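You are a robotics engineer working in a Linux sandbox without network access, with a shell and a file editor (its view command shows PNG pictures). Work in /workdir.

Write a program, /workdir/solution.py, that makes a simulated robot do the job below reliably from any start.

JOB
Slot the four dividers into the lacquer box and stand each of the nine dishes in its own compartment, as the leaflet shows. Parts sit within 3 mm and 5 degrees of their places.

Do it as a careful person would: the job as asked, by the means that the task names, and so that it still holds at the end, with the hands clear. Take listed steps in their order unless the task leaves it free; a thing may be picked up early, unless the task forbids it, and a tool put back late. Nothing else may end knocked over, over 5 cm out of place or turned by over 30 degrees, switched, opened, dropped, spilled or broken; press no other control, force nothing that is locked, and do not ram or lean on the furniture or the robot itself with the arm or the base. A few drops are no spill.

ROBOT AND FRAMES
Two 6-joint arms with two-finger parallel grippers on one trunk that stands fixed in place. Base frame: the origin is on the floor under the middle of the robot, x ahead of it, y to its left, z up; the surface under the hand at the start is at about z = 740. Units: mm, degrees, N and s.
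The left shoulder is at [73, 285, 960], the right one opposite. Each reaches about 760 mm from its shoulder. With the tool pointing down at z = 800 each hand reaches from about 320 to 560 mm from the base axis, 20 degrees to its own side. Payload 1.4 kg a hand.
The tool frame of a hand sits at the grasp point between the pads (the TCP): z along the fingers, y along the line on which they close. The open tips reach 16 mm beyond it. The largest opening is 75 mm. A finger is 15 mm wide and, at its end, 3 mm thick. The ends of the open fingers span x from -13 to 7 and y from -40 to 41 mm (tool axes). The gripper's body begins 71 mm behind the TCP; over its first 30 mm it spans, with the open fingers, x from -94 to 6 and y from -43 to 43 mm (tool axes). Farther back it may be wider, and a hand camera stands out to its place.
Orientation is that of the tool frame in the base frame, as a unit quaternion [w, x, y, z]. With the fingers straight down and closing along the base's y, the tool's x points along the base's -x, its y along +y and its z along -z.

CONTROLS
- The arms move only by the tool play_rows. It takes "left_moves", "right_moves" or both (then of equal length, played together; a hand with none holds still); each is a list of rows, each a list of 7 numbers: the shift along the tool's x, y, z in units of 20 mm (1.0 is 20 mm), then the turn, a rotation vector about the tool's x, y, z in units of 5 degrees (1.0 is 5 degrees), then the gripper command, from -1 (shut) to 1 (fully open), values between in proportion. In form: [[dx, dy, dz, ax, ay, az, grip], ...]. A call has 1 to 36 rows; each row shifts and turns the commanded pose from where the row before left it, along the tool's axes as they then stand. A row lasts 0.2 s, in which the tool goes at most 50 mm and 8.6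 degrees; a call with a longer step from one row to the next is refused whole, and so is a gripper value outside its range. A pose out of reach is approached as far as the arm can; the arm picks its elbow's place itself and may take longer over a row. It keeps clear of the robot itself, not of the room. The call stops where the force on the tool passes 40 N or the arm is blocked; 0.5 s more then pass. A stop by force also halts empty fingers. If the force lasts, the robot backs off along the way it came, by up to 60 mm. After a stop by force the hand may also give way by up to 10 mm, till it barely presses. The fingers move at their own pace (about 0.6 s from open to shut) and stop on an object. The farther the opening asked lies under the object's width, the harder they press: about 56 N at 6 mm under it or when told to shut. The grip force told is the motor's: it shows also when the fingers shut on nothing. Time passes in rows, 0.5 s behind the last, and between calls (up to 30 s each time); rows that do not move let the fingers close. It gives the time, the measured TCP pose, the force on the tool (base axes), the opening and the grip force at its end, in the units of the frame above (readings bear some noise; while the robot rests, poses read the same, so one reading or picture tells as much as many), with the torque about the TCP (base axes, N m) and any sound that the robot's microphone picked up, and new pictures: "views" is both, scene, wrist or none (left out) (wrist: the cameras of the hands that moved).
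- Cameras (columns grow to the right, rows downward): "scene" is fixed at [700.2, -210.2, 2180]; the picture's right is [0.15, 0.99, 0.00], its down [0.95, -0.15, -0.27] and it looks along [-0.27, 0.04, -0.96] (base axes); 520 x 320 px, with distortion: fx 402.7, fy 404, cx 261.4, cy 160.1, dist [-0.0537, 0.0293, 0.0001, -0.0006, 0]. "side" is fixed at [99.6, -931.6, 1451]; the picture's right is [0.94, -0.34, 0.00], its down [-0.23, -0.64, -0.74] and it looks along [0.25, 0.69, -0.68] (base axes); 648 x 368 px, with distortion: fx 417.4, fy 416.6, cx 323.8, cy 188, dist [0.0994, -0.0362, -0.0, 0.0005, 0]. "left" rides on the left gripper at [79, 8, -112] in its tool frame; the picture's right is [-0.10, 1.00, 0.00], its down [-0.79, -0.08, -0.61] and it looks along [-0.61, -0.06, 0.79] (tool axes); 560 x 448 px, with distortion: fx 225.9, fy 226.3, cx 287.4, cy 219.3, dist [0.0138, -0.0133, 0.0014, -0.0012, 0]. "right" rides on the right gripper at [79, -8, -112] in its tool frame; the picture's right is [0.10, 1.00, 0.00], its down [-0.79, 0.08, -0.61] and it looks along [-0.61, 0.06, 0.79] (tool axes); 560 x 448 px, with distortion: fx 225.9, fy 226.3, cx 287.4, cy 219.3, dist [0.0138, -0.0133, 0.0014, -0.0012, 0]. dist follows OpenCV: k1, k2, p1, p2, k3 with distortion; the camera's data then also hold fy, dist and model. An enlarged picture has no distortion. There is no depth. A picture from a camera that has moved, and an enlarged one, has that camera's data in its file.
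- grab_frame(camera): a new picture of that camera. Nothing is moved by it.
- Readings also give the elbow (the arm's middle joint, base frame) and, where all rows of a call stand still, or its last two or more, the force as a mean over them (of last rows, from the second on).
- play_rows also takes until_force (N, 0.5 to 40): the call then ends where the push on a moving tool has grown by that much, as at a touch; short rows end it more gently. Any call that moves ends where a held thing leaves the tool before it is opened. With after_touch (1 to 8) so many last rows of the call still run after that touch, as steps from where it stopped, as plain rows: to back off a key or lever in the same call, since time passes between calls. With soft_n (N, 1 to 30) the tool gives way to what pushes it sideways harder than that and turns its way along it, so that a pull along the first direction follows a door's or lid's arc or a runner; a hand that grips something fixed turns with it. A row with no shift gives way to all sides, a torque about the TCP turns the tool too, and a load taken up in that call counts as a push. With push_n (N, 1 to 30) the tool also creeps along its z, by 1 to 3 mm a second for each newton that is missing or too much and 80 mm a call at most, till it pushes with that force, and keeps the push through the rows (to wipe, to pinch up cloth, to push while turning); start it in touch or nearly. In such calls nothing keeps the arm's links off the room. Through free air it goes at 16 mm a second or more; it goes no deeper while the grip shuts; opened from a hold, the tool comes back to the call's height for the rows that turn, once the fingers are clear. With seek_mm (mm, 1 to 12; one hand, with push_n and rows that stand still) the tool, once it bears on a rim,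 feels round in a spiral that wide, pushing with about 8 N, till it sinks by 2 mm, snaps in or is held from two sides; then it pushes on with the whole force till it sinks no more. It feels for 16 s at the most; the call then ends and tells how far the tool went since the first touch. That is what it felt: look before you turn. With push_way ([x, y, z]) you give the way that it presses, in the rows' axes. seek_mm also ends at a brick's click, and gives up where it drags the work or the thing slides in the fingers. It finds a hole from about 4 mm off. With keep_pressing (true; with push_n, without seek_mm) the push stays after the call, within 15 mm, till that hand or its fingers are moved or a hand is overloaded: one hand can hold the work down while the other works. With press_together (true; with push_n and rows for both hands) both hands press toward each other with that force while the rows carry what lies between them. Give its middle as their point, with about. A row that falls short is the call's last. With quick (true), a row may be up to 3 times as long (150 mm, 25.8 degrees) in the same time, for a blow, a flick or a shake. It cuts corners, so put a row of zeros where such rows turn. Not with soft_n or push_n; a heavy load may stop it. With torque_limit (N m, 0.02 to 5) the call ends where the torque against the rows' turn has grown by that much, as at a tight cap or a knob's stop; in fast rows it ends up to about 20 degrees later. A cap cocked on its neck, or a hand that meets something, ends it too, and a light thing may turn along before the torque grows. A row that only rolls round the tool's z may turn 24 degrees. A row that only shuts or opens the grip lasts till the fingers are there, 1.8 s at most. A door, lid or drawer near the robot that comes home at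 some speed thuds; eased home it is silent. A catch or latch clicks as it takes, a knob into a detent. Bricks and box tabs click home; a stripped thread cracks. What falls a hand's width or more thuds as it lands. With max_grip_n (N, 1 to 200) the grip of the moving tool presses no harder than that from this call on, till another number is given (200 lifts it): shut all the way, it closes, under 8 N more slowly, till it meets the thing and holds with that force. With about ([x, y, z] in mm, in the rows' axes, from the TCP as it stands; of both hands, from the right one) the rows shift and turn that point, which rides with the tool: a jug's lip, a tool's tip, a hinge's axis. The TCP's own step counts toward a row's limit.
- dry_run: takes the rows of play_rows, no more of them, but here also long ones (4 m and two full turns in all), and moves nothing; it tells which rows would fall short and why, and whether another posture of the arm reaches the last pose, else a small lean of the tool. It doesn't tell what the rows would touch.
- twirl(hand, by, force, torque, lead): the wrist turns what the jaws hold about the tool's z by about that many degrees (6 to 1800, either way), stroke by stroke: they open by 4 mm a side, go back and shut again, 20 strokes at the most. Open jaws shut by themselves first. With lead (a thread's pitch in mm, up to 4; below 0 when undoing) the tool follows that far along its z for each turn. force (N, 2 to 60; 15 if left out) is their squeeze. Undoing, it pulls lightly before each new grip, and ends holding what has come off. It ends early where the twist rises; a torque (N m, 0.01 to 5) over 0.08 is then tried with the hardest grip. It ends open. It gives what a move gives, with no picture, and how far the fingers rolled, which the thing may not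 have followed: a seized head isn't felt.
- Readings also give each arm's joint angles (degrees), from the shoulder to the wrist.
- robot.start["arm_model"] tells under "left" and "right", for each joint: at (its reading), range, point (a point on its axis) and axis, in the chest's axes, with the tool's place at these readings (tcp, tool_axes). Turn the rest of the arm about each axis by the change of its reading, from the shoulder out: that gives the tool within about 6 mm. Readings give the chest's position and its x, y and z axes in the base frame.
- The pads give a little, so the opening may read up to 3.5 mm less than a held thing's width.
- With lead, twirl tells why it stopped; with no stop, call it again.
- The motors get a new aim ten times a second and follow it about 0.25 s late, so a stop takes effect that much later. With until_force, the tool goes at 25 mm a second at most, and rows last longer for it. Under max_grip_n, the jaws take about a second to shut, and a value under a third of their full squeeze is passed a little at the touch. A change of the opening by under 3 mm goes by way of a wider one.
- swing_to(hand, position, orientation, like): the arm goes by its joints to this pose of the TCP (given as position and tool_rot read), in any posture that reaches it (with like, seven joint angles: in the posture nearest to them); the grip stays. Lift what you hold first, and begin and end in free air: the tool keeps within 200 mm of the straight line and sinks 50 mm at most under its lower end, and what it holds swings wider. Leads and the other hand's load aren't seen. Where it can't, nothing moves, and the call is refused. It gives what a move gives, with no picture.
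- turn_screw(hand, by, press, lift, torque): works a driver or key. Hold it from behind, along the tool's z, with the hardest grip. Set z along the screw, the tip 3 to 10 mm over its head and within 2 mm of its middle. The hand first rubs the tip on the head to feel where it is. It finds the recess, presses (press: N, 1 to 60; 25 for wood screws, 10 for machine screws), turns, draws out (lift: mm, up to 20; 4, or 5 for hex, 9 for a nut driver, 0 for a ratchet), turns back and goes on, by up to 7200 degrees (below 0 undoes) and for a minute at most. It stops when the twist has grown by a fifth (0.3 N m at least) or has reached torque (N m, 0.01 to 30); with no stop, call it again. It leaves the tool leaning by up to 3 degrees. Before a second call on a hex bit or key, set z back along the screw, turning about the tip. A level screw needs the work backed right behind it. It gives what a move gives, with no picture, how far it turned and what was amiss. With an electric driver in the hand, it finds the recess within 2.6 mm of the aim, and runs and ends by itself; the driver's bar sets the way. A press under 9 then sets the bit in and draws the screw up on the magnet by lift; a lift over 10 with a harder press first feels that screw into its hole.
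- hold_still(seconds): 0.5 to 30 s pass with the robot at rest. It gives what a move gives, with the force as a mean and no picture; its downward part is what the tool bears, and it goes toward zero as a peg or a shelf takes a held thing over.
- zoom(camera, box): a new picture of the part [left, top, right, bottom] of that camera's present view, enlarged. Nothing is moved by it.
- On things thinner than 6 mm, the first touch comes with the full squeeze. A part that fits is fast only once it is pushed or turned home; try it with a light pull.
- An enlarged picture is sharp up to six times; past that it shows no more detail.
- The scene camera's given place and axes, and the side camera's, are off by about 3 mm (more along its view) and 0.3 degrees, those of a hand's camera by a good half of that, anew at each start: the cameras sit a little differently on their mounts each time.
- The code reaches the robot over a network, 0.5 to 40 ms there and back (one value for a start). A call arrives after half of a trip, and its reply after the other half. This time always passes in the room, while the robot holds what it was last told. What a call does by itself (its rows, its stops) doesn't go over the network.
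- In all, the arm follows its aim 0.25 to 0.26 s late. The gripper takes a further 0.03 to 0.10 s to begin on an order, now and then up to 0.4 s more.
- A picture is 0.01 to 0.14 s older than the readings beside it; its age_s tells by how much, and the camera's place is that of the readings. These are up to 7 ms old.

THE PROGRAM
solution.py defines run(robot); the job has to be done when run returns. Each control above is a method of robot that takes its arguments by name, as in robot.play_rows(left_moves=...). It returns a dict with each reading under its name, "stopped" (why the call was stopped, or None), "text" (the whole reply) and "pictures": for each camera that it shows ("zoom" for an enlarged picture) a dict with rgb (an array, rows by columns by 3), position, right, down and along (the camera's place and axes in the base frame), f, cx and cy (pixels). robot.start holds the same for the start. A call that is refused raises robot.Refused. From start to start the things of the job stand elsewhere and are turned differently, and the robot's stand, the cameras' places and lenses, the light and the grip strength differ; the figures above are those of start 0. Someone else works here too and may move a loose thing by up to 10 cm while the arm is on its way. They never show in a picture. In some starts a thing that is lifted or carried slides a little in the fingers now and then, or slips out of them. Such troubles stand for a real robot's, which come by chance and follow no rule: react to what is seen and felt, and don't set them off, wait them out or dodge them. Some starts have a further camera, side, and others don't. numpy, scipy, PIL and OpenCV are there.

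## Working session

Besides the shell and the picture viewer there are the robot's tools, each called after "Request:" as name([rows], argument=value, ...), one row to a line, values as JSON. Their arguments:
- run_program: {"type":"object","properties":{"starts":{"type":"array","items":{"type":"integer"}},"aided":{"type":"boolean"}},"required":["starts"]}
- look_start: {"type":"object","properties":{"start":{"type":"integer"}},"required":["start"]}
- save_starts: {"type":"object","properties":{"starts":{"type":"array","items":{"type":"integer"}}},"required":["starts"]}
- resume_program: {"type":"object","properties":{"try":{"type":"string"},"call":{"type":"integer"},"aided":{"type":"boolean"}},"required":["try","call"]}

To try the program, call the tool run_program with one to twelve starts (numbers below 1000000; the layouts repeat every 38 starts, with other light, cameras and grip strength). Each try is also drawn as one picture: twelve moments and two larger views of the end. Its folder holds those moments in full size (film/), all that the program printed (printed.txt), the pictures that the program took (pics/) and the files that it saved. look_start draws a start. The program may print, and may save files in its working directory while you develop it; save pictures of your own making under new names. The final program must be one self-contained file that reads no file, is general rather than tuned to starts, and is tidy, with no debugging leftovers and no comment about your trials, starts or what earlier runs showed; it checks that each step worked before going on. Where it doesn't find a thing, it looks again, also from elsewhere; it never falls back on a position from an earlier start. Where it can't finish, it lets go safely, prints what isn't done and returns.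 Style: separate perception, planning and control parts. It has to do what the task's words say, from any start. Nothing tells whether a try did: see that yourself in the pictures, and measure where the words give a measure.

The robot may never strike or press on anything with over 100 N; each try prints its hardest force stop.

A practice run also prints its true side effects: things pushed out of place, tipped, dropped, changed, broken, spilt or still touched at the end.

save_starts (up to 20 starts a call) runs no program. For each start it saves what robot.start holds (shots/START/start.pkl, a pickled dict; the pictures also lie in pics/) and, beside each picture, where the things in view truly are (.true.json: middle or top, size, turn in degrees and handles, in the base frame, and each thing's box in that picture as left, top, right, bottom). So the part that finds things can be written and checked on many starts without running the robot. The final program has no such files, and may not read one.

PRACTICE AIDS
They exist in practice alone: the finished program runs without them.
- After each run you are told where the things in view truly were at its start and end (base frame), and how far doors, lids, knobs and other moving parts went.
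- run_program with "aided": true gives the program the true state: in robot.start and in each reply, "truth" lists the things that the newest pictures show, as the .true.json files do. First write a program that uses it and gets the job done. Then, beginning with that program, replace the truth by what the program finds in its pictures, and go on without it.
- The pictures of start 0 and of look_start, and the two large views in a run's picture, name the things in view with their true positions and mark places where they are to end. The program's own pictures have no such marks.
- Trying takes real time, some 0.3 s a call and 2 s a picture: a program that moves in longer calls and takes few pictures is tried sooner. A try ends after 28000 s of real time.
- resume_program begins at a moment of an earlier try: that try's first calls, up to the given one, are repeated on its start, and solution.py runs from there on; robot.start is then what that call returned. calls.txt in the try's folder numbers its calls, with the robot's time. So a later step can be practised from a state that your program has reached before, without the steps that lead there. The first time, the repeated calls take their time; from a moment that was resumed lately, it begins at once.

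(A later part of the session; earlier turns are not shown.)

```bash
cd /workdir; sed -n 300,545p src/p4_plan.py
```

```text
    gaps = clearance(tools, hand_balls(model.side, 2 * BAR_SIDE), layout.solids(model))
    return next(iter(tools[np.isfinite(strain(model, tools)) & (gaps > 4)]), tool)


def entry_pose(depth, gap, aside, slope, swing):
    """A divider on its way in, in its slot's frame: its low corner is depth under the rim and gap from the wall."""
    return pose((gap - BOX_INNER, aside, BOX_TOP - BOX_FLOOR - depth), turn((0, -slope, swing))) @ pose(X * BAR_HALF)


def between_pads(part, height):
    """A part's pose in the tool's frame once the pads have closed on it at this height and set it straight."""
    up = unit(part[:3, 2] * [1, 0, 1])
    return pose(apply(part, Z * height) * [1, 0, 1] - up * height, np.column_stack([np.cross(Y, up), Y, up]))


# How a divider stands in its slot's frame when one end or both have stayed on the rim.
HIGH_STANDS = [pose(Z * height, turn(Y * slope)) for height, slope in ((12, 5.6), (12, -5.6), (23, 0))]

# A divider is held near one end, so that the camera looks straight down on that end and its slot.
BAR_GRASPS = [Grasp(hand_pose((-offset, 0, height), lean=lean, pad=8 * Z),
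                    ((lean + 5) / 22) ** 2 + ((offset - 55) / 25) ** 2 + (height - 17) / 4)
              for lean in range(-15, 46, 5) for offset in (55, 62, 69, 78, 90, 106) for height in (17, 22)]

# For drawing a far dish nearer, it is held so that it lengthens the arm.
RAKE_GRASPS = [Grasp(hand_pose((-offset, 0, 17), lean=lean, pad=8 * Z), (lean / 18) ** 2)
               for lean in range(35, 56, 5) for offset in (62, 69, 78)]

# One that has fallen over is held by its edges, with the fingertips.
EDGE_GRASPS = [Grasp(BAR_MIDDLE @ pose(rotation=turn(X * roll)) @ hand_pose(-Z * BAR_SIDE, yaw, lean, pad=16 * Z),
                     (lean / 20) ** 2, edgewise=True)
               for roll in (-90, 90) for yaw in (0, 180) for lean in range(-20, 41, 10)]
# Where that hand may hold it nearly upright for the other.
OFFERS = np.array([pose((x, y, TABLE_Z + 90), turn(Z * yaw) @ turn(X * roll)) for x, y, yaw, roll
                   in itertools.product((360, 420, 480), range(-180, 181, 60), range(0, 360, 20), (-15, 15))])

# A dish is held across its middle. Fingertips alone draw a far one nearer, and a banked hand reaches under the plate.
DISH_GRASPS = ([Grasp(hand_pose(height * Z, lean=lean, pad=8 * Z), (lean / 28) ** 2 + (height - 26) / 4)
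                for lean in range(-25, 51, 5) for height in (26, 31)]
               + [Grasp(hand_pose((5 - short, 0, height), lean=lean, pad=(3, 0, 16)),
                        cost + (short / 4.5) ** 3, False, short)
                  for lean, height, cost in ((50, 26, 7), (56, 26, 8), (59, 28, 9), (62, 30, 10), (64, 33, 12))
                  for short in range(0, 10, 3)]
               + [Grasp(hand_pose(height * Z, lean=lean, bank=bank, pad=8 * Z), (bank / 8) ** 2 + height / 8, False)
                  for lean in (-40, -30, -20) for bank in (-20, 0, 20) for height in (28, 35)])
BAR_WAYS = (58 * Z, 58 * Z - 12 * X)
DISH_WAYS = (50 * Z, 50 * Z - 12 * X, 36 * Z + 36 * X)


def bar_stations(model, layout, place, grasps, opening, spins=(np.eye(4), HALF_TURN)):
    return stations(model, layout, place, grasps, np.array(spins), BAR_WAYS, hand_balls(model.side, opening))


def plan_bar(models, layout, index, slot):
    """The best way to take one of the standing dividers for this slot, or None."""
    moves, bar = [], layout.racked[index][1]
    afterwards = replace(layout, racked=layout.racked[:index] + layout.racked[index + 1:])
    for side, model in models.items():
        pick_costs, picks = bar_stations(model, layout, bar, BAR_GRASPS, BAR_OPENING)
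        costs = 0.5 * pick_costs + bar_stations(model, afterwards, layout.box @ slot, BAR_GRASPS, BAR_RELEASE)[0]
        moves += [Move(side, grasp, pick, grasp.cost + cost)
                  for grasp, pick, cost in zip(BAR_GRASPS, picks, costs) if np.isfinite(cost)]
    return min(moves, key=lambda move: move.cost, default=None)


def in_line(first, second):
    """Whether two frames lie along the same divider."""
    return abs((inv(first) @ second)[1, 3]) < 15 and abs(first[:3, 0] @ second[:3, 0]) > np.cos(np.radians(4))


def lying_flat(bar):
    """The pose of a fallen divider if nothing propped up one of its edges."""
    roll = (np.degrees(np.arctan2(bar[2, 2], bar[2, 1])) + 90) % 180 - 90
    return bar @ BAR_MIDDLE @ pose(rotation=turn(X * roll)) @ inv(BAR_MIDDLE)


def plan_fallen_bar(models, layout, bar):
    """The best way to pick up a divider that lies on its side, or None."""
    moves = []
    for side, model in models.items():
        costs, picks = bar_stations(model, layout, bar, EDGE_GRASPS, BAR_TOP + 2, (np.eye(4),))
        moves += [Move(side, grasp, pick, grasp.cost + cost)
                  for grasp, pick, cost in zip(EDGE_GRASPS, picks, costs) if np.isfinite(cost)]
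    return min(moves, key=lambda move: move.cost, default=None)


def plan_handover(giver, taker, layout, load, slot):
    """Where one arm best holds a divider upright, and how the other takes it for this slot; or None."""
    tools, plans = OFFERS @ load.grasp.tool, []
    clear = clearance(tools, hand_balls(giver.side, EDGE_OPENING), layout.solids(giver)) > 8
    costs = np.where(clear, strain(giver, tools) + strain(giver, tools @ pose(-50 * Z)), np.inf)
    for index in np.argsort(costs)[:40]:
        both = replace(layout, racked=layout.racked + [(load.name, OFFERS[index])], other_hand=tools[index])
        move = plan_bar({taker.side: taker}, both, len(layout.racked), slot)
        if move and np.isfinite(costs[index]):
            plans.append((costs[index] + move.cost, tools[index], move))
    return min(plans, key=lambda plan: plan[0])[1:] if plans else None


def dish_stations(model, layout, name, dish, grasps, rolls=(0,)):
    """The pads may take a dish from any side. A fallen one may stay somewhat askew, as it then tips onto its foot."""
    fallen, balls = tilt_of(dish) > FALLEN, hand_balls(model.side, DISH_OPENING)
    skews = range(-26, 27, 13) if fallen else (0,)
    yaws, rolls, skews = np.array(list(itertools.product(range(-180, 180, 10), rolls, skews))).T
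    turns = (dish[:3, :3] if fallen else np.eye(3)) @ turn(np.outer(yaws, Z)) @ turn(np.outer(rolls + skews, Y))
    costs = (skews / 13) ** 2
    if fallen:
        balls = np.concatenate([balls, hand_balls(model.side, 2 * DISH_RADIUS + 2)])
        camera_heights = np.array([grasp.tool[:3, :3] @ HAND_CAMERA for grasp in grasps]) @ turns[:, 2].T
        costs = costs + (np.maximum(60 - camera_heights, 0) / 20) ** 2
    spins = pose(DISH_MIDDLE, turns) @ pose(-DISH_MIDDLE)
    return stations(model, layout, upright(dish), grasps, spins, DISH_WAYS, balls, name, costs)


def plan_rest(model, layout, load, places):
    """The first of these places where the hand can put its load down, turned to suit the hand, and the way there."""
    for place in places:
        if load.name in CELLS:
            place = upright(place)
            (put,) = dish_stations(model, layout, load.name, place, [load.grasp])[1]
        else:
            (put,) = bar_stations(model, layout, place, [load.grasp], load.free_width)[1]
        if put:
            return place @ put.spin, put.way
    return None


def plan_righting(model, layout, load, place):
    """The grasp by which a held dish is best brought here. It changes only if the dish would not tip onto its foot."""
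    if tilt_of(load.grasp.tool @ load.pose) < 30:
        return load.grasp
    grasps = [load.grasp] + [grasp for grasp in DISH_GRASPS if grasp.firm]
    tilts = np.array([tilt_of(grasp.tool @ load.pose) + 4 * (grasp is not load.grasp) for grasp in grasps])
    return grasps[np.argmin(tilts + dish_stations(model, layout, load.name, place, grasps)[0])]


def plan_dish(models, layout, name, rests=()):
    """The first of the cheapest moves that bring a dish to its compartment, by way of these resting places, or None."""
    places = [layout.dishes[name], layout.box @ CELLS[name], *rests]
    if not layout.has_room(name, places[1]):
        return None
    holding = np.array([grasp.cost for grasp in DISH_GRASPS])
    loose = np.array([not grasp.firm for grasp in DISH_GRASPS])
    points = np.array([place[:3, 3] for place in places])
    lengths = np.linalg.norm(points[:, None] - points, axis=-1)[..., None]
    effort = 5 + holding + lengths * np.where(loose, 0.04, 0.002) + 15 * (layout.in_box(points)[:, None] & loose)
    effort[:, 1] += holding
    if layout.is_far(name):
        effort[0, 1] = np.inf
    sides, steps, picks = list(models), [], []
    for side in sides:
        costs, chosen = zip(*(dish_stations(models[side], layout, name, place, DISH_GRASPS) for place in places))
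        steps.append(0.6 * np.array(costs)[:, None] + costs + effort)
        picks.append(chosen[0])
    steps = np.stack(steps, 2)
    totals, onward = dijkstra(steps.min((2, 3)).T, indices=1, return_predecessors=True)
    if onward[0] < 0:
        return None
    hand, index = np.unravel_index(steps[0, onward[0]].argmin(), steps.shape[2:])
    stopover = places[onward[0]] if onward[0] > 1 else None
    return Move(sides[hand], DISH_GRASPS[index], picks[hand][index], totals[0], stopover)


def plan_turning(models, layout, name):
    """For a dish that cannot be righted as it lies: a move that lays it on its side within easy reach, or None."""
    moves = []
    for side, model in models.items():
        pick_costs, picks = dish_stations(model, layout, name, layout.dishes[name], DISH_GRASPS, rolls=(-90, 90))
        for rest in layout.rests(name, pose(ARM_ROOT[side] + 340 * X))[:4]:
            costs = pick_costs + dish_stations(model, layout, name, rest, DISH_GRASPS)[0]
            moves += [Move(side, grasp, pick, grasp.cost + cost, rest)
                      for grasp, pick, cost in zip(DISH_GRASPS, picks, costs) if np.isfinite(cost)]
    return min(moves, key=lambda move: move.cost, default=None)


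def strokes(model, layout, name):
    """The clear ways for a slanting divider to push a dish along a spiral toward the arm, and where it then stands."""
    root, solids = ARM_ROOT[model.side], layout.solids(model, name)
    outward = layout.dishes[name][:3, 3] - root
    reach = np.hypot(*outward[:2])
    for side, slant, gain, slope in itertools.product((-1, 1), range(10, 36, 5), (20, 30, 40), (3, 8, 13)):
        gains = np.linspace(-RAKE_RUN_UP * np.sin(np.radians(slant)), gain, 8)
        bearings = bearing(outward) + side * np.degrees(gains / reach) / np.tan(np.radians(slant))
        rays = pose(root + Z * outward, turn(np.outer(bearings, Z)))
        dishes = rays @ pose(np.outer(reach - gains, X), turn(Z * side * slant))
        bars = dishes @ pose((25, -side * (DISH_RADIUS + BAR_SIDE), 12), turn(Y * slope)) @ pose(-X * BAR_HALF)
        if (layout.on_table(dishes[-1, :3, 3], -60) and clearance(raised(dishes[1:], 5), DISH_BALLS, solids).min() > 3
                and clearance(bars, EDGE_BALLS, solids).min() > 3):
            yield bars, dishes[-1]


def plan_rake(models, layout, name):
    """The best way to take the last divider out of the box and draw a far dish nearer with it, or None."""
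    moves, bar = [], layout.box @ layout.filled[-1][1]
    holding = np.array([grasp.cost for grasp in DISH_GRASPS])
    for side, model in models.items():
        pick_costs, picks = bar_stations(model, layout, bar, RAKE_GRASPS, BAR_OPENING)
        balls, solids = hand_balls(side, 2 * BAR_SIDE), layout.solids(model)
        for stroke, place in strokes(model, layout, name):
            costs = pick_costs + [grasp.cost + strain(model, stroke @ grasp.tool).max() for grasp in RAKE_GRASPS]
            clear = [index for index in np.argsort(costs) if np.isfinite(costs[index])
                     and clearance(stroke @ RAKE_GRASPS[index].tool, balls, solids).min() > 3]
            for index in clear[:1]:
                afterwards = (dish_stations(model, layout, name, place, DISH_GRASPS)[0] + holding).min()
                moves.append(Move(side, RAKE_GRASPS[index], picks[index], costs[index] + afterwards, place, stroke))
    return min((move for move in moves if np.isfinite(move.cost)), key=lambda move: move.cost, default=None)


def glide(model, start, end, arch=0.0, held=None, pace=1.0):
    """Postures from one to another, one a row. The tool's height changes evenly, and a held part keeps its tilt."""
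    first, last = model.tool(start), model.tool(end)
    rows = max(np.abs(end - start).max() / 4, np.linalg.norm((last - first)[:3, 3]) / 25, arch / 8) / pace
    shares = np.sin(np.linspace(0, np.pi / 2, int(rows + np.sqrt(rows)) + 3)[1:]) ** 2
    path = start + np.outer(shares, end - start)
    if rows * pace < 3:
        return path
    for joints, share in zip(path[:-1], shares):
        tool, righting = model.tool(joints), np.zeros(3)
        rise = first[2, 3] + share * (last - first)[2, 3] + arch * np.sin(np.pi * share) ** 0.6 - tool[2, 3]
        if held is not None:
            up = unit(((first + share * (last - first)) @ held)[:3, 2])
            righting = np.degrees(np.cross((tool @ held)[:3, 2], up))
        free = [1, 3, 4, 5]
        joints[free] += np.linalg.solve(joint_jacobian(model.tool, joints)[2:, free], [rise, *righting])
    return np.clip(path, JOINT_MIN + 1, JOINT_MAX - 1)


def route(model, start, end, balls, solids, held=None):
    """The plainest path between two postures that keeps clear, or None."""
    def gaps(path):
        return clearance(np.array([model.tool(joints) for joints in path]), balls, solids)

    needed = min(3.0, gaps([start, end]).min() - 1)
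    for arch in (0, 15, 35, 70):
        path = glide(model, start, end, arch, held)
        if gaps(path).min() >= needed:
            return path
    for share, (shoulder, elbow) in itertools.product((0.5, 0.0, 1.0), ((15, 100), (10, 85), (25, 75))):
        via = start + share * (end - start)
        via[1:4] = shoulder, elbow, min(via[1:4].sum() - shoulder - elbow, 86)
        path = np.concatenate([glide(model, start, via, 0, held), glide(model, via, end, 0, held)])
        if gaps(path).min() >= needed:
            return path
    return None
```

```bash
cd /workdir; cat src/p5_arm.py; cat dev/trace.py; cat dev/build.py; cat dev/drop.py
```

```text
# ======================================================================================================
# Control: one arm
# ======================================================================================================

class Trouble(Exception):
    """A step did not work out."""


def enlarged(robot, camera, corner, size):
    return View(robot.zoom(camera=camera, box=[int(edge) for edge in (*corner, *(corner + size))])["pictures"]["zoom"])


class ArmModel:
    """Where the tool truly is at given joint readings: joint offsets, and small shifts of root and tool."""

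    DOUBT = np.array([2.0] * 6 + [10.0] * 3 + [1.5] * 3 + [0.3] * 3)
    NOISE = np.array([1.0] * 3 + [0.25] * 3)

    def __init__(self, side):
        self.side = side
        self.setbacks = []      # postures in which the present step went wrong; the next try takes others
        self.forget()

    def forget(self):
        self.errors, self.sightings = np.zeros(len(self.DOUBT)), []
        self.base = np.eye(4)       # where the robot stands by this arm's readings, in the fixed camera's terms

    def tool(self, joints, errors=None):
        errors = self.errors if errors is None else errors
        return pose(errors[6:9]) @ forward(self.side, joints + errors[:6]) @ nudge(errors[9:])

    def joints(self, tool):
        return inverse(self.side, pose(-self.errors[6:9]) @ tool @ inv(nudge(self.errors[9:]))) - self.errors[:6]

    @property
    def least_elbow(self):
        """The more the hand's pitch differs from its reading, the sooner a straighter elbow gains no more reach."""
        return min(25 + 3 * abs(self.errors[1:4].sum()), 44)

    def reaches(self, tool):
        joints = self.joints(tool)
        return np.all((joints > JOINT_MIN) & (joints < JOINT_MAX + 1)) and joints[2] > self.least_elbow - 4

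    def stretched(self, tool, farther):
        """The pose, moved along the pads: outward by up to so much, or a little inward if the arm is too short."""
        along = unit(np.cross(tool[:3, 1], Z))
        outward = along * np.sign(along @ (tool[:3, 3] - ARM_ROOT[self.side]))
        tools = pose(np.outer(np.arange(farther, -5, -0.5), outward)) @ tool
        return tools[np.argmax(self.joints(tools)[:, 2] > self.least_elbow)]

    def learn(self, joints, tool):
        def misfit(errors):
            return np.concatenate([twist(self.tool(at, errors), seen) / self.NOISE for at, seen in self.sightings]
                                  + [errors / self.DOUBT])

        self.sightings.append((joints, tool))
        self.errors = least_squares(misfit, self.errors, loss="soft_l1", f_scale=2.0, max_nfev=8).x
        shifts = [(seen - forward(self.side, at))[:3, 3] for at, seen in self.sightings]
        self.base = pose(np.mean(shifts, 0) * [1, 1, 0])


class Arm:
    """Moves one arm by its joints, leaning on each by its friction, and takes its hand's pictures."""

    FRICTION = np.array([0.39, 0.57, 0.48, 0.44, 0.53, 0.44])    # how far a moving joint trails its command,
    REACH_FRICTION = np.array([0, 0.85, 0, 0, 0, 0]) / 1000      # and how much farther for each mm of reach
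    SCATTER = np.array([0.05, 0.13, 0.28, 0.12, 0.09, 0.09])     # how far it may still land from its aim
    STIFFNESS = np.array([1400.0] * 3 + [175.0] * 3)             # N mm for each degree
    JOINT_SETS = np.array(list(itertools.product((False, True), repeat=6))[1:])

    def __init__(self, robot, side):
        self.robot, self.side, self.model = robot, side, ArmModel(side)
        self.opening, self.mount = FULL_OPENING, None
        self.weight, self.droop = 0.0, np.zeros(6)
        self._read(robot.start)
        self.command = forward(side, self.joints)

    def _read(self, reply):
        """Keep a reply's readings. The joints are sharpened with the pose that is read beside them."""
        sign = -1 if self.side == "left" else 1
        told = np.delete(reply[f"{self.side}_joint angles"], 2)
        joints = (told - [0, 0, 0, 0, 90, 0]) * [sign, 1, 1, 1, -sign, -sign]
        rotation = Rotation.from_quat(np.roll(reply[f"{self.side}_tool_rot"], -1)).as_matrix()
        weights = 0.04 / np.array([0.2] * 3 + [0.08] * 3)
        jacobian = joint_jacobian(lambda at: forward(self.side, at), joints) * weights[:, None]
        misfit = twist(forward(self.side, joints), pose(reply[f"{self.side}_position"], rotation)) * weights
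        self.joints = joints + np.linalg.solve(jacobian.T @ jacobian + np.eye(6), jacobian.T @ misfit)
        self.width, self.force = reply[f"{self.side}_gripper_width"], np.array(reply[f"{self.side}_wrist_force"])

    @property
    def tool(self):
        return self.model.tool(self.joints)

    def take_stock(self):
        """Swing up a little in free air. This fixes the commanded pose, from which all rows count."""
        joints = np.clip(self.joints - [0, 2, 0, -2, 0, 0], JOINT_MIN + [1, 1, 12, 1, 1, 1], JOINT_MAX - 2)
        goal = forward(self.side, joints)
        self._read(self.robot.swing_to(hand=self.side, position=goal[:3, 3].tolist(),
                                       orientation=np.roll(Rotation.from_matrix(goal[:3, :3]).as_quat(), 1).tolist()))
        self.command = goal

    def _rows_to(self, joints):
        goal = forward(self.side, np.clip(joints, JOINT_MIN + [1, 1, 4, 0.3, 1, 0.3], JOINT_MAX - 0.3))
        step = inv(self.command) @ goal
        count = int(max(np.linalg.norm(step[:3, 3]) / 48, np.linalg.norm(turn_of(step)) / 8.2)) + 1
        spin, grip = turn_of(step) / count, float(np.clip(2 * self.opening / FULL_OPENING - 1, -1, 1))
        self.command = goal
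        return [(turn(-spin * k) @ step[:3, 3] / count / 20).tolist() + (spin / 5).tolist() + [grip]
                for k in range(count)]

    def _play(self, rows, **options):
        for first in range(0, len(rows), 36):
            reply = self.robot.play_rows(**{f"{self.side}_moves": rows[first:first + 36]}, **options)
            self._read(reply)
            short = [text for name, text in reply.items() if name.startswith(f"{self.side} hand out of reach")]
            if reply["stopped"] or short:
                self.command = forward(self.side, self.joints)
                raise Trouble(f"the {self.side} arm was stopped: {reply['stopped'] or short[0]}")

    def _order(self, joints, leaning=0.0):
        """The command under which the joints come to this posture, leaning this way on their friction."""
        place = partial(forward, self.side)
        reach = np.hypot(*(place(joints)[:3, 3] - ARM_ROOT[self.side])[:2])
        bearing = self.weight * np.degrees(joint_jacobian(place, joints)[2]) / self.STIFFNESS
        return joints + self.droop + bearing + leaning * (self.FRICTION + reach * self.REACH_FRICTION)

    def follow(self, path):
        """Pass through postures, one a row, then wait and take the lean off the joints so that they stay."""
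        rows, aim, leaning = [], self.joints, np.zeros(6)
        for joints in path:
            leaning, aim = np.clip(leaning + (joints - aim) / 0.03, -1, 1), joints
            rows += self._rows_to(self._order(aim, leaning))
        self._play(rows + [row for share in (1, 1, 0) for row in self._rows_to(self._order(aim, share * leaning))])

    def sweep(self, path):
        """Follow a path through free air. What each joint then falls short of its aim tells of its droop."""
        moving = np.abs(path[-1] - self.joints) > 1
        self.follow(path)
        self.droop += 0.15 * np.clip(path[-1] - self.joints, -0.7, 0.7) * moving

    def miss(self, goal, focus):
        """How far a frame that rides on the tool is from where the goal would put it, in that frame's axes."""
        return twist(np.eye(4), inv(goal @ focus) @ self.tool @ focus)

    def posture(self, goal, focus, slack, joint_sets=JOINT_SETS):
        """Joints that bring the focus to the goal. Rough joints stay still where smoother ones can make up for them."""
        if not self.model.reaches(goal):
            raise Trouble(f"the {self.side} arm cannot reach there")
        ideal, undo = self.model.joints(goal), inv(goal @ focus)
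        jacobian = joint_jacobian(lambda at: undo @ self.model.tool(at) @ focus, ideal) / np.array(slack)[:, None]
        choices = []
        for moving in joint_sets:
            off = np.where(moving, 0, self.joints - ideal)
            off[moving] = np.linalg.lstsq(jacobian[:, moving], -jacobian @ off, rcond=None)[0]
            left = np.abs(jacobian @ off)
            choices.append(((left.max() > 0.7, left @ left + ((jacobian * self.SCATTER * moving) ** 2).sum()), off))
        return ideal + min(choices, key=lambda choice: choice[0])[1]

    def step(self, goal, focus=np.eye(4), slack=(1, 1, 1, 0.5, 0.5, 0.5), pace=0.5):
        self.follow(glide(self.model, self.joints, self.posture(goal, focus, slack), pace=pace))

    def feel_along(self, goals, focus, slack):
        """Pass through nearby poses in touch with something. The elbow, the roughest joint, takes no part."""
        self.follow([self.posture(goal, focus, slack, [np.arange(6) != 2]) for goal in goals])

    def settle(self, goal, focus, slack, tries=5):
        """Step toward the goal until the readings put the focus within its slack."""
        for _ in range(tries):
            if np.all(np.abs(self.miss(goal, focus)) <= slack):
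                break
            self.step(goal, focus, slack)

    def align(self, sight, focus, slack, looks=3):
        """Settle on the goal that sight() gives from a new picture, until a picture shows the focus there."""
        for _ in range(looks):
            goal = sight()
            if np.all(np.abs(self.miss(goal, focus)) <= slack):
                break
            self.settle(goal, focus, 0.75 * np.array(slack), tries=4)
        return goal

    def grip(self, opening, **limit):
        self.opening = opening
        self._play([row for _ in range(3) for row in self._rows_to(self._order(self.joints))], **limit)

    def look(self):
        """A picture from the hand's camera, placed by the arm's model, with the gripper blanked out."""
        view = View(self.robot.grab_frame(camera=self.side)["pictures"][self.side])
        if self.mount is None:
            fingers = partial(finger_outline, opening=self.opening)
            fit = fit_shape(view, fingers, self.tool, (2, 2, 2, 0.2, 0.2, 0.2), view.pose)
            if not fit.holds(0.7):
                raise Trouble(f"the {self.side} hand's camera does not show the fingers")
            self.mount = inv(fit.pose) @ view.pose
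        view.pose = self.tool @ self.mount
        view.hidden = view.covered([apply(self.model.base, PLATE_HULL), *gripper_solids(self.tool, self.width + 1)], 2)
        return view

    def look_closer(self, view, points):
        """The part of a view from the present posture that shows these points, enlarged."""
        pixels = view.project(points)
        size = view.size * np.clip(((np.ptp(pixels, axis=0) + 12) / view.size).max(), 1 / 6, 1)
        corner = np.clip((pixels.max(0) + pixels.min(0) - size) / 2, 0, view.size - size)
        close = enlarged(self.robot, self.side, corner, size)
        close.pose = view.pose @ inv(view.given) @ close.given
        close.hidden = close.covered(gripper_solids(self.tool, self.width + 1), 6)
        return close
import pickle, sys, traceback
wrap=lambda a,p=360.:(a+p/2)%p-p/2
np.set_printoptions(precision=2,suppress=True,linewidth=200)
LOG=[]; STATE={'truth':[],'calls':0}
def packed(v):
    r,d,a,p=v.pose[:3].T
    return dict(png=cv2.imencode('.jpg',v.rgb.clip(0,255).astype(np.uint8)[...,::-1],[cv2.IMWRITE_JPEG_QUALITY,98,cv2.IMWRITE_JPEG_SAMPLING_FACTOR,cv2.IMWRITE_JPEG_SAMPLING_FACTOR_444])[1],position=p,right=r,down=d,along=a,f=v.focal[0],fy=v.focal[1],cx=v.centre[0],cy=v.centre[1],dist=v.distortion)
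class Spy:
    def __init__(s,r): s.r=r; s.start=r.start; s.Refused=r.Refused
    def __getattr__(s,n):
        def f(**k):
            STATE['calls']+=1
            r=getattr(s.r,n)(**k)
            if n in('grab_frame','zoom'): STATE['truth']=r.get('truth',[])
            odd={a:b for a,b in r.items() if 'sound' in a or 'hear' in a or 'micro' in a}
            if odd or r.get('stopped'): print('   !!',STATE['calls'],odd,r.get('stopped'))
            return r
        return f
def wrapm(cls,name,before=None,after=None):
    g=getattr(cls,name,None)
    if g is None: return
    def f(self,*a,**k):
        if before: before(self,*a,**k)
        r=g(self,*a,**k)
        if after: after(self,r,*a,**k)
        return r
    setattr(cls,name,f)
def _view(self,v,*a,**k):
    J=STATE['job']; A=self if isinstance(self,Arm) else J.arm; v.index=len(LOG)
    LOG.append(dict(view=packed(v),wrist=isinstance(self,Arm),side=A.side,tool=A.tool,joints=A.joints,width=A.width,truth=STATE['truth'],held=J.load and J.load.pose,fits=[],call=STATE['calls'],filled=list(J.layout.filled),dishes=dict(J.layout.dishes),box=J.layout.box,racked=list(J.layout.racked),leaflet=J.layout.leaflet,errors={s:m.errors for s,m in J.models.items()}))
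wrapm(Arm,'look',after=_view); wrapm(Arm,'look_closer',after=_view); wrapm(Job,'table_view',after=_view); wrapm(Job,'box_view',after=_view)
_fit=fit_shape
def fit_shape(view,outline,guess,doubt,pivot=None,hidden=None):
    f=_fit(view,outline,guess,doubt,pivot,hidden); n=getattr(outline,'func',outline).__name__; kw=getattr(outline,'keywords',{})
    if hasattr(view,'index'):
        e=LOG[view.index]; e['fits'].append(dict(name=n,kw=pickle.loads(pickle.dumps(kw)),guess=guess,doubt=doubt,pivot=pivot,pose=f.pose,share=f.share,hidden=cv2.imencode('.png',view.hidden if hidden is None else hidden)[1] if e['wrist'] else None))
        P=guess if pivot is None else pivot
        if e['wrist']: print('   #%d c%d %s %.2f/%d'%(view.index,e['call'],n[:-8],f.share,f.count),twist(np.eye(4),inv(P)@f.pose@inv(guess)@P))
    return f
_stray=fit_stray_dish
def fit_stray_dish(view,name,point,floor):
    i=view.index; del view.index; r=_stray(view,name,point,floor); view.index=i
    T={t['name']:t for t in STATE['truth']}.get(name+' dish',{})
    print(' STRAY #%d'%i,name,point,None if r is None else (apply(r,20*Z),round(tilt_of(r)),r[:3,2]),T.get('centre'),T.get('tilt'))
    if r is not None: LOG[i]['fits'].append(dict(name='dish_outline',kw={},pose=r,share=1))
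    return r
def _st0(self,*a,**k): STATE['q']=self.joints
def _st1(self,r,goal,focus=np.eye(4),*a,**k): print('      step',self.joints-STATE['q'],'miss',self.miss(goal,focus),'F',self.force.round())
wrapm(Arm,'step',_st0,_st1)
wrapm(Arm,'grip',after=lambda s,r,o,*a,**k:print('   grip',o,'->',s.width))
wrapm(Job,'calibrate',after=lambda s,r:[print('CAL',m.side,len(m.sightings),m.errors) for m in s.models.values()])
wrapm(Arm,'feel_along',_st0,lambda s,r,goals,focus,*a:_st1(s,r,goals[-1],focus))
def _mv(m): return m and 'spin %d '%tilt_of(m.pick.spin)+'%s lean %d cost %.1f firm %d yaw %d at %s via %s'%(m.side,round(np.degrees(np.arcsin(m.grasp.tool[0,2]))),m.cost,m.grasp.firm,yaw_of(m.pick.spin),apply(m.grasp.tool,8*Z),None if m.stopover is None else m.stopover[:3,3])
def wrapf(name,after):
    g=globals()[name]
    def f(*a,**k):
        r=g(*a,**k); after(r,*a,**k); return r
    globals()[name]=f
wrapf('plan_bar',lambda r,*a:print(' PLAN',_mv(r))); wrapf('plan_dish',lambda r,*a:print(' PLAN',_mv(r))); wrapf('plan_rake',lambda r,*a:print(' PLAN rake',_mv(r),r and (r.stroke[[0,-1],:3,3].ravel(),round(yaw_of(r.stroke[0])),round(tilt_of(r.stroke[0])))))
wrapm(Job,'put_aside',before=lambda s,**k:print('PUT_ASIDE'))
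for _n in ('rake_dish','fetch_bar','fetch_dish','deliver_bar','deliver_dish','inspect_bar','search_dish','search_bar','examine'):
    wrapm(Job,_n,before=lambda s,k,*a,_n=_n:print(_n.upper(),k,'c%d'%STATE['calls']))
wrapm(Job,'insert_bar',after=lambda s,r,*a:print(' INSERTED',r))
def _off(L,n): o=inv(L.box@CELLS[n])@L.dishes[n]; return '%s %s %.1f'%(n,o[:3,3],tilt_of(o))
def _true(n):
    T={t['name']:t for t in STATE['truth']}
    if n+' dish' not in T or 'lacquer box' not in T: return ''
    b=T['lacquer box']; return 'true %s'%(apply(inv(level_pose(b['centre'],wrap(b['yaw'],90))@CELLS[n]),T[n+' dish']['centre'])[:2])
wrapm(Job,'deliver_dish',after=lambda s,r,n:print(' STOOD',_off(s.layout,n),_true(n)) if not s.load else print('TROUBLE c%d TURNED'%STATE['calls']))
wrapm(Job,'survey',after=lambda s,r:print('SURVEY #%d c%d box'%(len(LOG)-1,STATE['calls']),s.layout.box[:2,3],'%.1f'%yaw_of(s.layout.box),'bars',len(s.layout.racked),'+',len(s.layout.filled),'dishes',len(s.layout.dishes),'placed',len(s.layout.placed),'leaflet',s.layout.leaflet is not None,*['|'+n[:4]+str((inv(s.layout.box@CELLS[n])@d)[:2,3].round(1)) for n,d in s.layout.dishes.items() if s.layout.in_box(d[:3,3])]))
def _save(s,*a):
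    import copy
    STATE.setdefault('saves',{})[STATE['calls']]=copy.deepcopy(dict(layout=vars(s.layout),side=s.arm.side,arms={k:dict({a:b for a,b in vars(A).items() if a not in('robot','model')},model=vars(A.model)) for k,A in s.arms.items()}))
wrapm(Job,'rake_dish',before=_save); wrapm(Job,'fetch_bar',before=_save); wrapm(Job,'fetch_dish',before=_save)
wrapm(Job,'__init__',before=lambda s,*a:STATE.update(job=s))
wrapm(Trouble,'__init__',before=lambda s,*a:print('TROUBLE c%d'%STATE['calls'],a[0][:100],STATE['job'].arm.tool[:3,3].round(),STATE['job'].arm.width))
_run=run
def run(robot):
    try: _run(Spy(robot))
    except Exception: traceback.print_exc(file=sys.stdout)
    pickle.dump(LOG,open('log.pkl','wb'))
    pickle.dump(STATE.get('saves'),open('saves.pkl','wb'))
    print(' '*3000)
_fhd=find_held_dish
def find_held_dish(view,tool,held):
    i=view.index; del view.index; r=_fhd(view,tool,held); view.index=i
    if r is not held: print(' SLID #%d'%i,apply(r,DISH_MIDDLE)-apply(held,DISH_MIDDLE),turn_of(r@inv(held)))
    return r
import glob,sys,pickle,base64
def part(a):
    if '@' in a:
        run,call=a.split('@'); d=pickle.load(open(f'/workdir/runs/{run}/saves.pkl','rb'))[int(call)]
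        return "import base64\nSAVED=pickle.loads(base64.b64decode(%r))\n"%base64.b64encode(pickle.dumps(d))+open('/workdir/dev/resume.py').read()
    return open('/workdir/dev/'+a+'.py').read()
parts=[open(f).read() for f in sorted(glob.glob('/workdir/src/p*.py'))]+[part(a) for a in sys.argv[1:]]
open('/workdir/solution.py','w').write('\n\n\n'.join(p.strip('\n') for p in parts)+'\n')
compile(open('/workdir/solution.py').read(),'solution.py','exec')
def work(self):
    import random
    rng=np.random.default_rng(int(self.robot.start['left_position'][0]*10))
    def until(done):
        upset=False
        for _ in range(30):
            if self.layout.box is not None and done() and not upset: return True
            try:
                if upset: self.back_off()
                (self.survey if upset or self.layout.box is None else self.next_step())(); upset=False
            except (Trouble,self.robot.Refused) as t: print('Setback',t); upset=True
    self.fold_arms()
    if not until(lambda:len(self.layout.filled)==4): return
    L=self.layout; used=[]
    def truth():
        self.robot.grab_frame(camera='scene'); T={t['name']:t for t in STATE['truth']}; B=T['lacquer box']
        M=L.box@inv(level_pose(np.array(B['centre'])-15*Z,wrap(B['yaw'],90)))
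        return {n:(apply(M,T[n+' dish']['centre']),T[n+' dish'].get('tilt',0)) for n in CELLS if n+' dish' in T}
    names=list(CELLS); rng.shuffle(names); dropped=[]
    for name in names:
      try:
        for n,(p,t) in truth().items(): L.dishes[n]=pose(p-20*Z)
        move=plan_dish(self.models,replace(L,dishes={n:d for n,d in L.dishes.items() if n not in dropped or not L.in_box(d[:3,3])}),name)
        if not move or not move.grasp.firm: continue
        self.fetch_dish(name,move)
        if not self.load: continue
        for k in range(300):
            p=L.box@pose((*rng.uniform(-135,135,2),7))
            if min([distance(p,d) for d in L.dishes.values()])>80-k/10 and (k>200 or min(np.abs((inv(L.box)@p-c)[:2,3]).max() for c in CELLS.values())>15):
                (put,)=dish_stations(self.arm.model,L,name,raised(p,50),[self.load.grasp])[1]
                if put: break
        arm=self.arm; goal=upright(raised(p,50))@put.spin@self.load.grasp.tool
        d=unit((goal-arm.tool)[:3,3]*[1,1,0]); v=rng.choice([0,10,18,24])
        self.travel_to(pose(-d*v*4)@goal)
        path=[arm.model.joints(pose(d*v*k)@goal) for k in range(-3,3)]
        rows=[]
        for k,q in enumerate(path):
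            if k==2: arm.opening=63
            if np.isfinite(q).all(): rows+=arm._rows_to(arm._order(q))
        arm._play(rows+[[0,0,0,0,0,0,.68]]*2); self.carry(None); dropped.append(name); L.dishes[name]=raised(p,15); self.perch=None
        arm.step(raised(arm.tool,25)); self.park()
        T=truth(); print('DROP',name,v,T.get(name),apply(inv(L.box),T[name][0]))
      except (Trouble,self.robot.Refused,KeyError) as t:
        print('Setback',t); self.back_off()
        if self.load: self.release(63); dropped.append(name)
        self.park()
    self.park(); whole=self.table_view(); T=truth()
    for n,(p,t) in T.items(): L.dishes[n]=pose(p-14*Z)
    for name in dropped:
        if name not in T: continue
        p,t=T[name]
        if t<3 and p[2]<770: continue
        try:
            side='right' if p[1]<120 else 'left'; arm=self.use(side); arm.opening=75
            for ahead,h in ((60,90),(20,80)):
                b=bearing_from(side,p); tool=viewpoint(arm.model,L,apply(level_pose(p,b),(ahead,0,h)),b,-10)
                if tool is None: continue
                self.travel_to(tool); v=arm.look(); LOG[-1]['target']=name; LOG[-1]['at']=p
                try: self.sight_box(v,L.box,4)
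                except Trouble: pass
        except (Trouble,self.robot.Refused) as t: print('Setback',t); self.back_off()
    self.park()
Job.work=work
```

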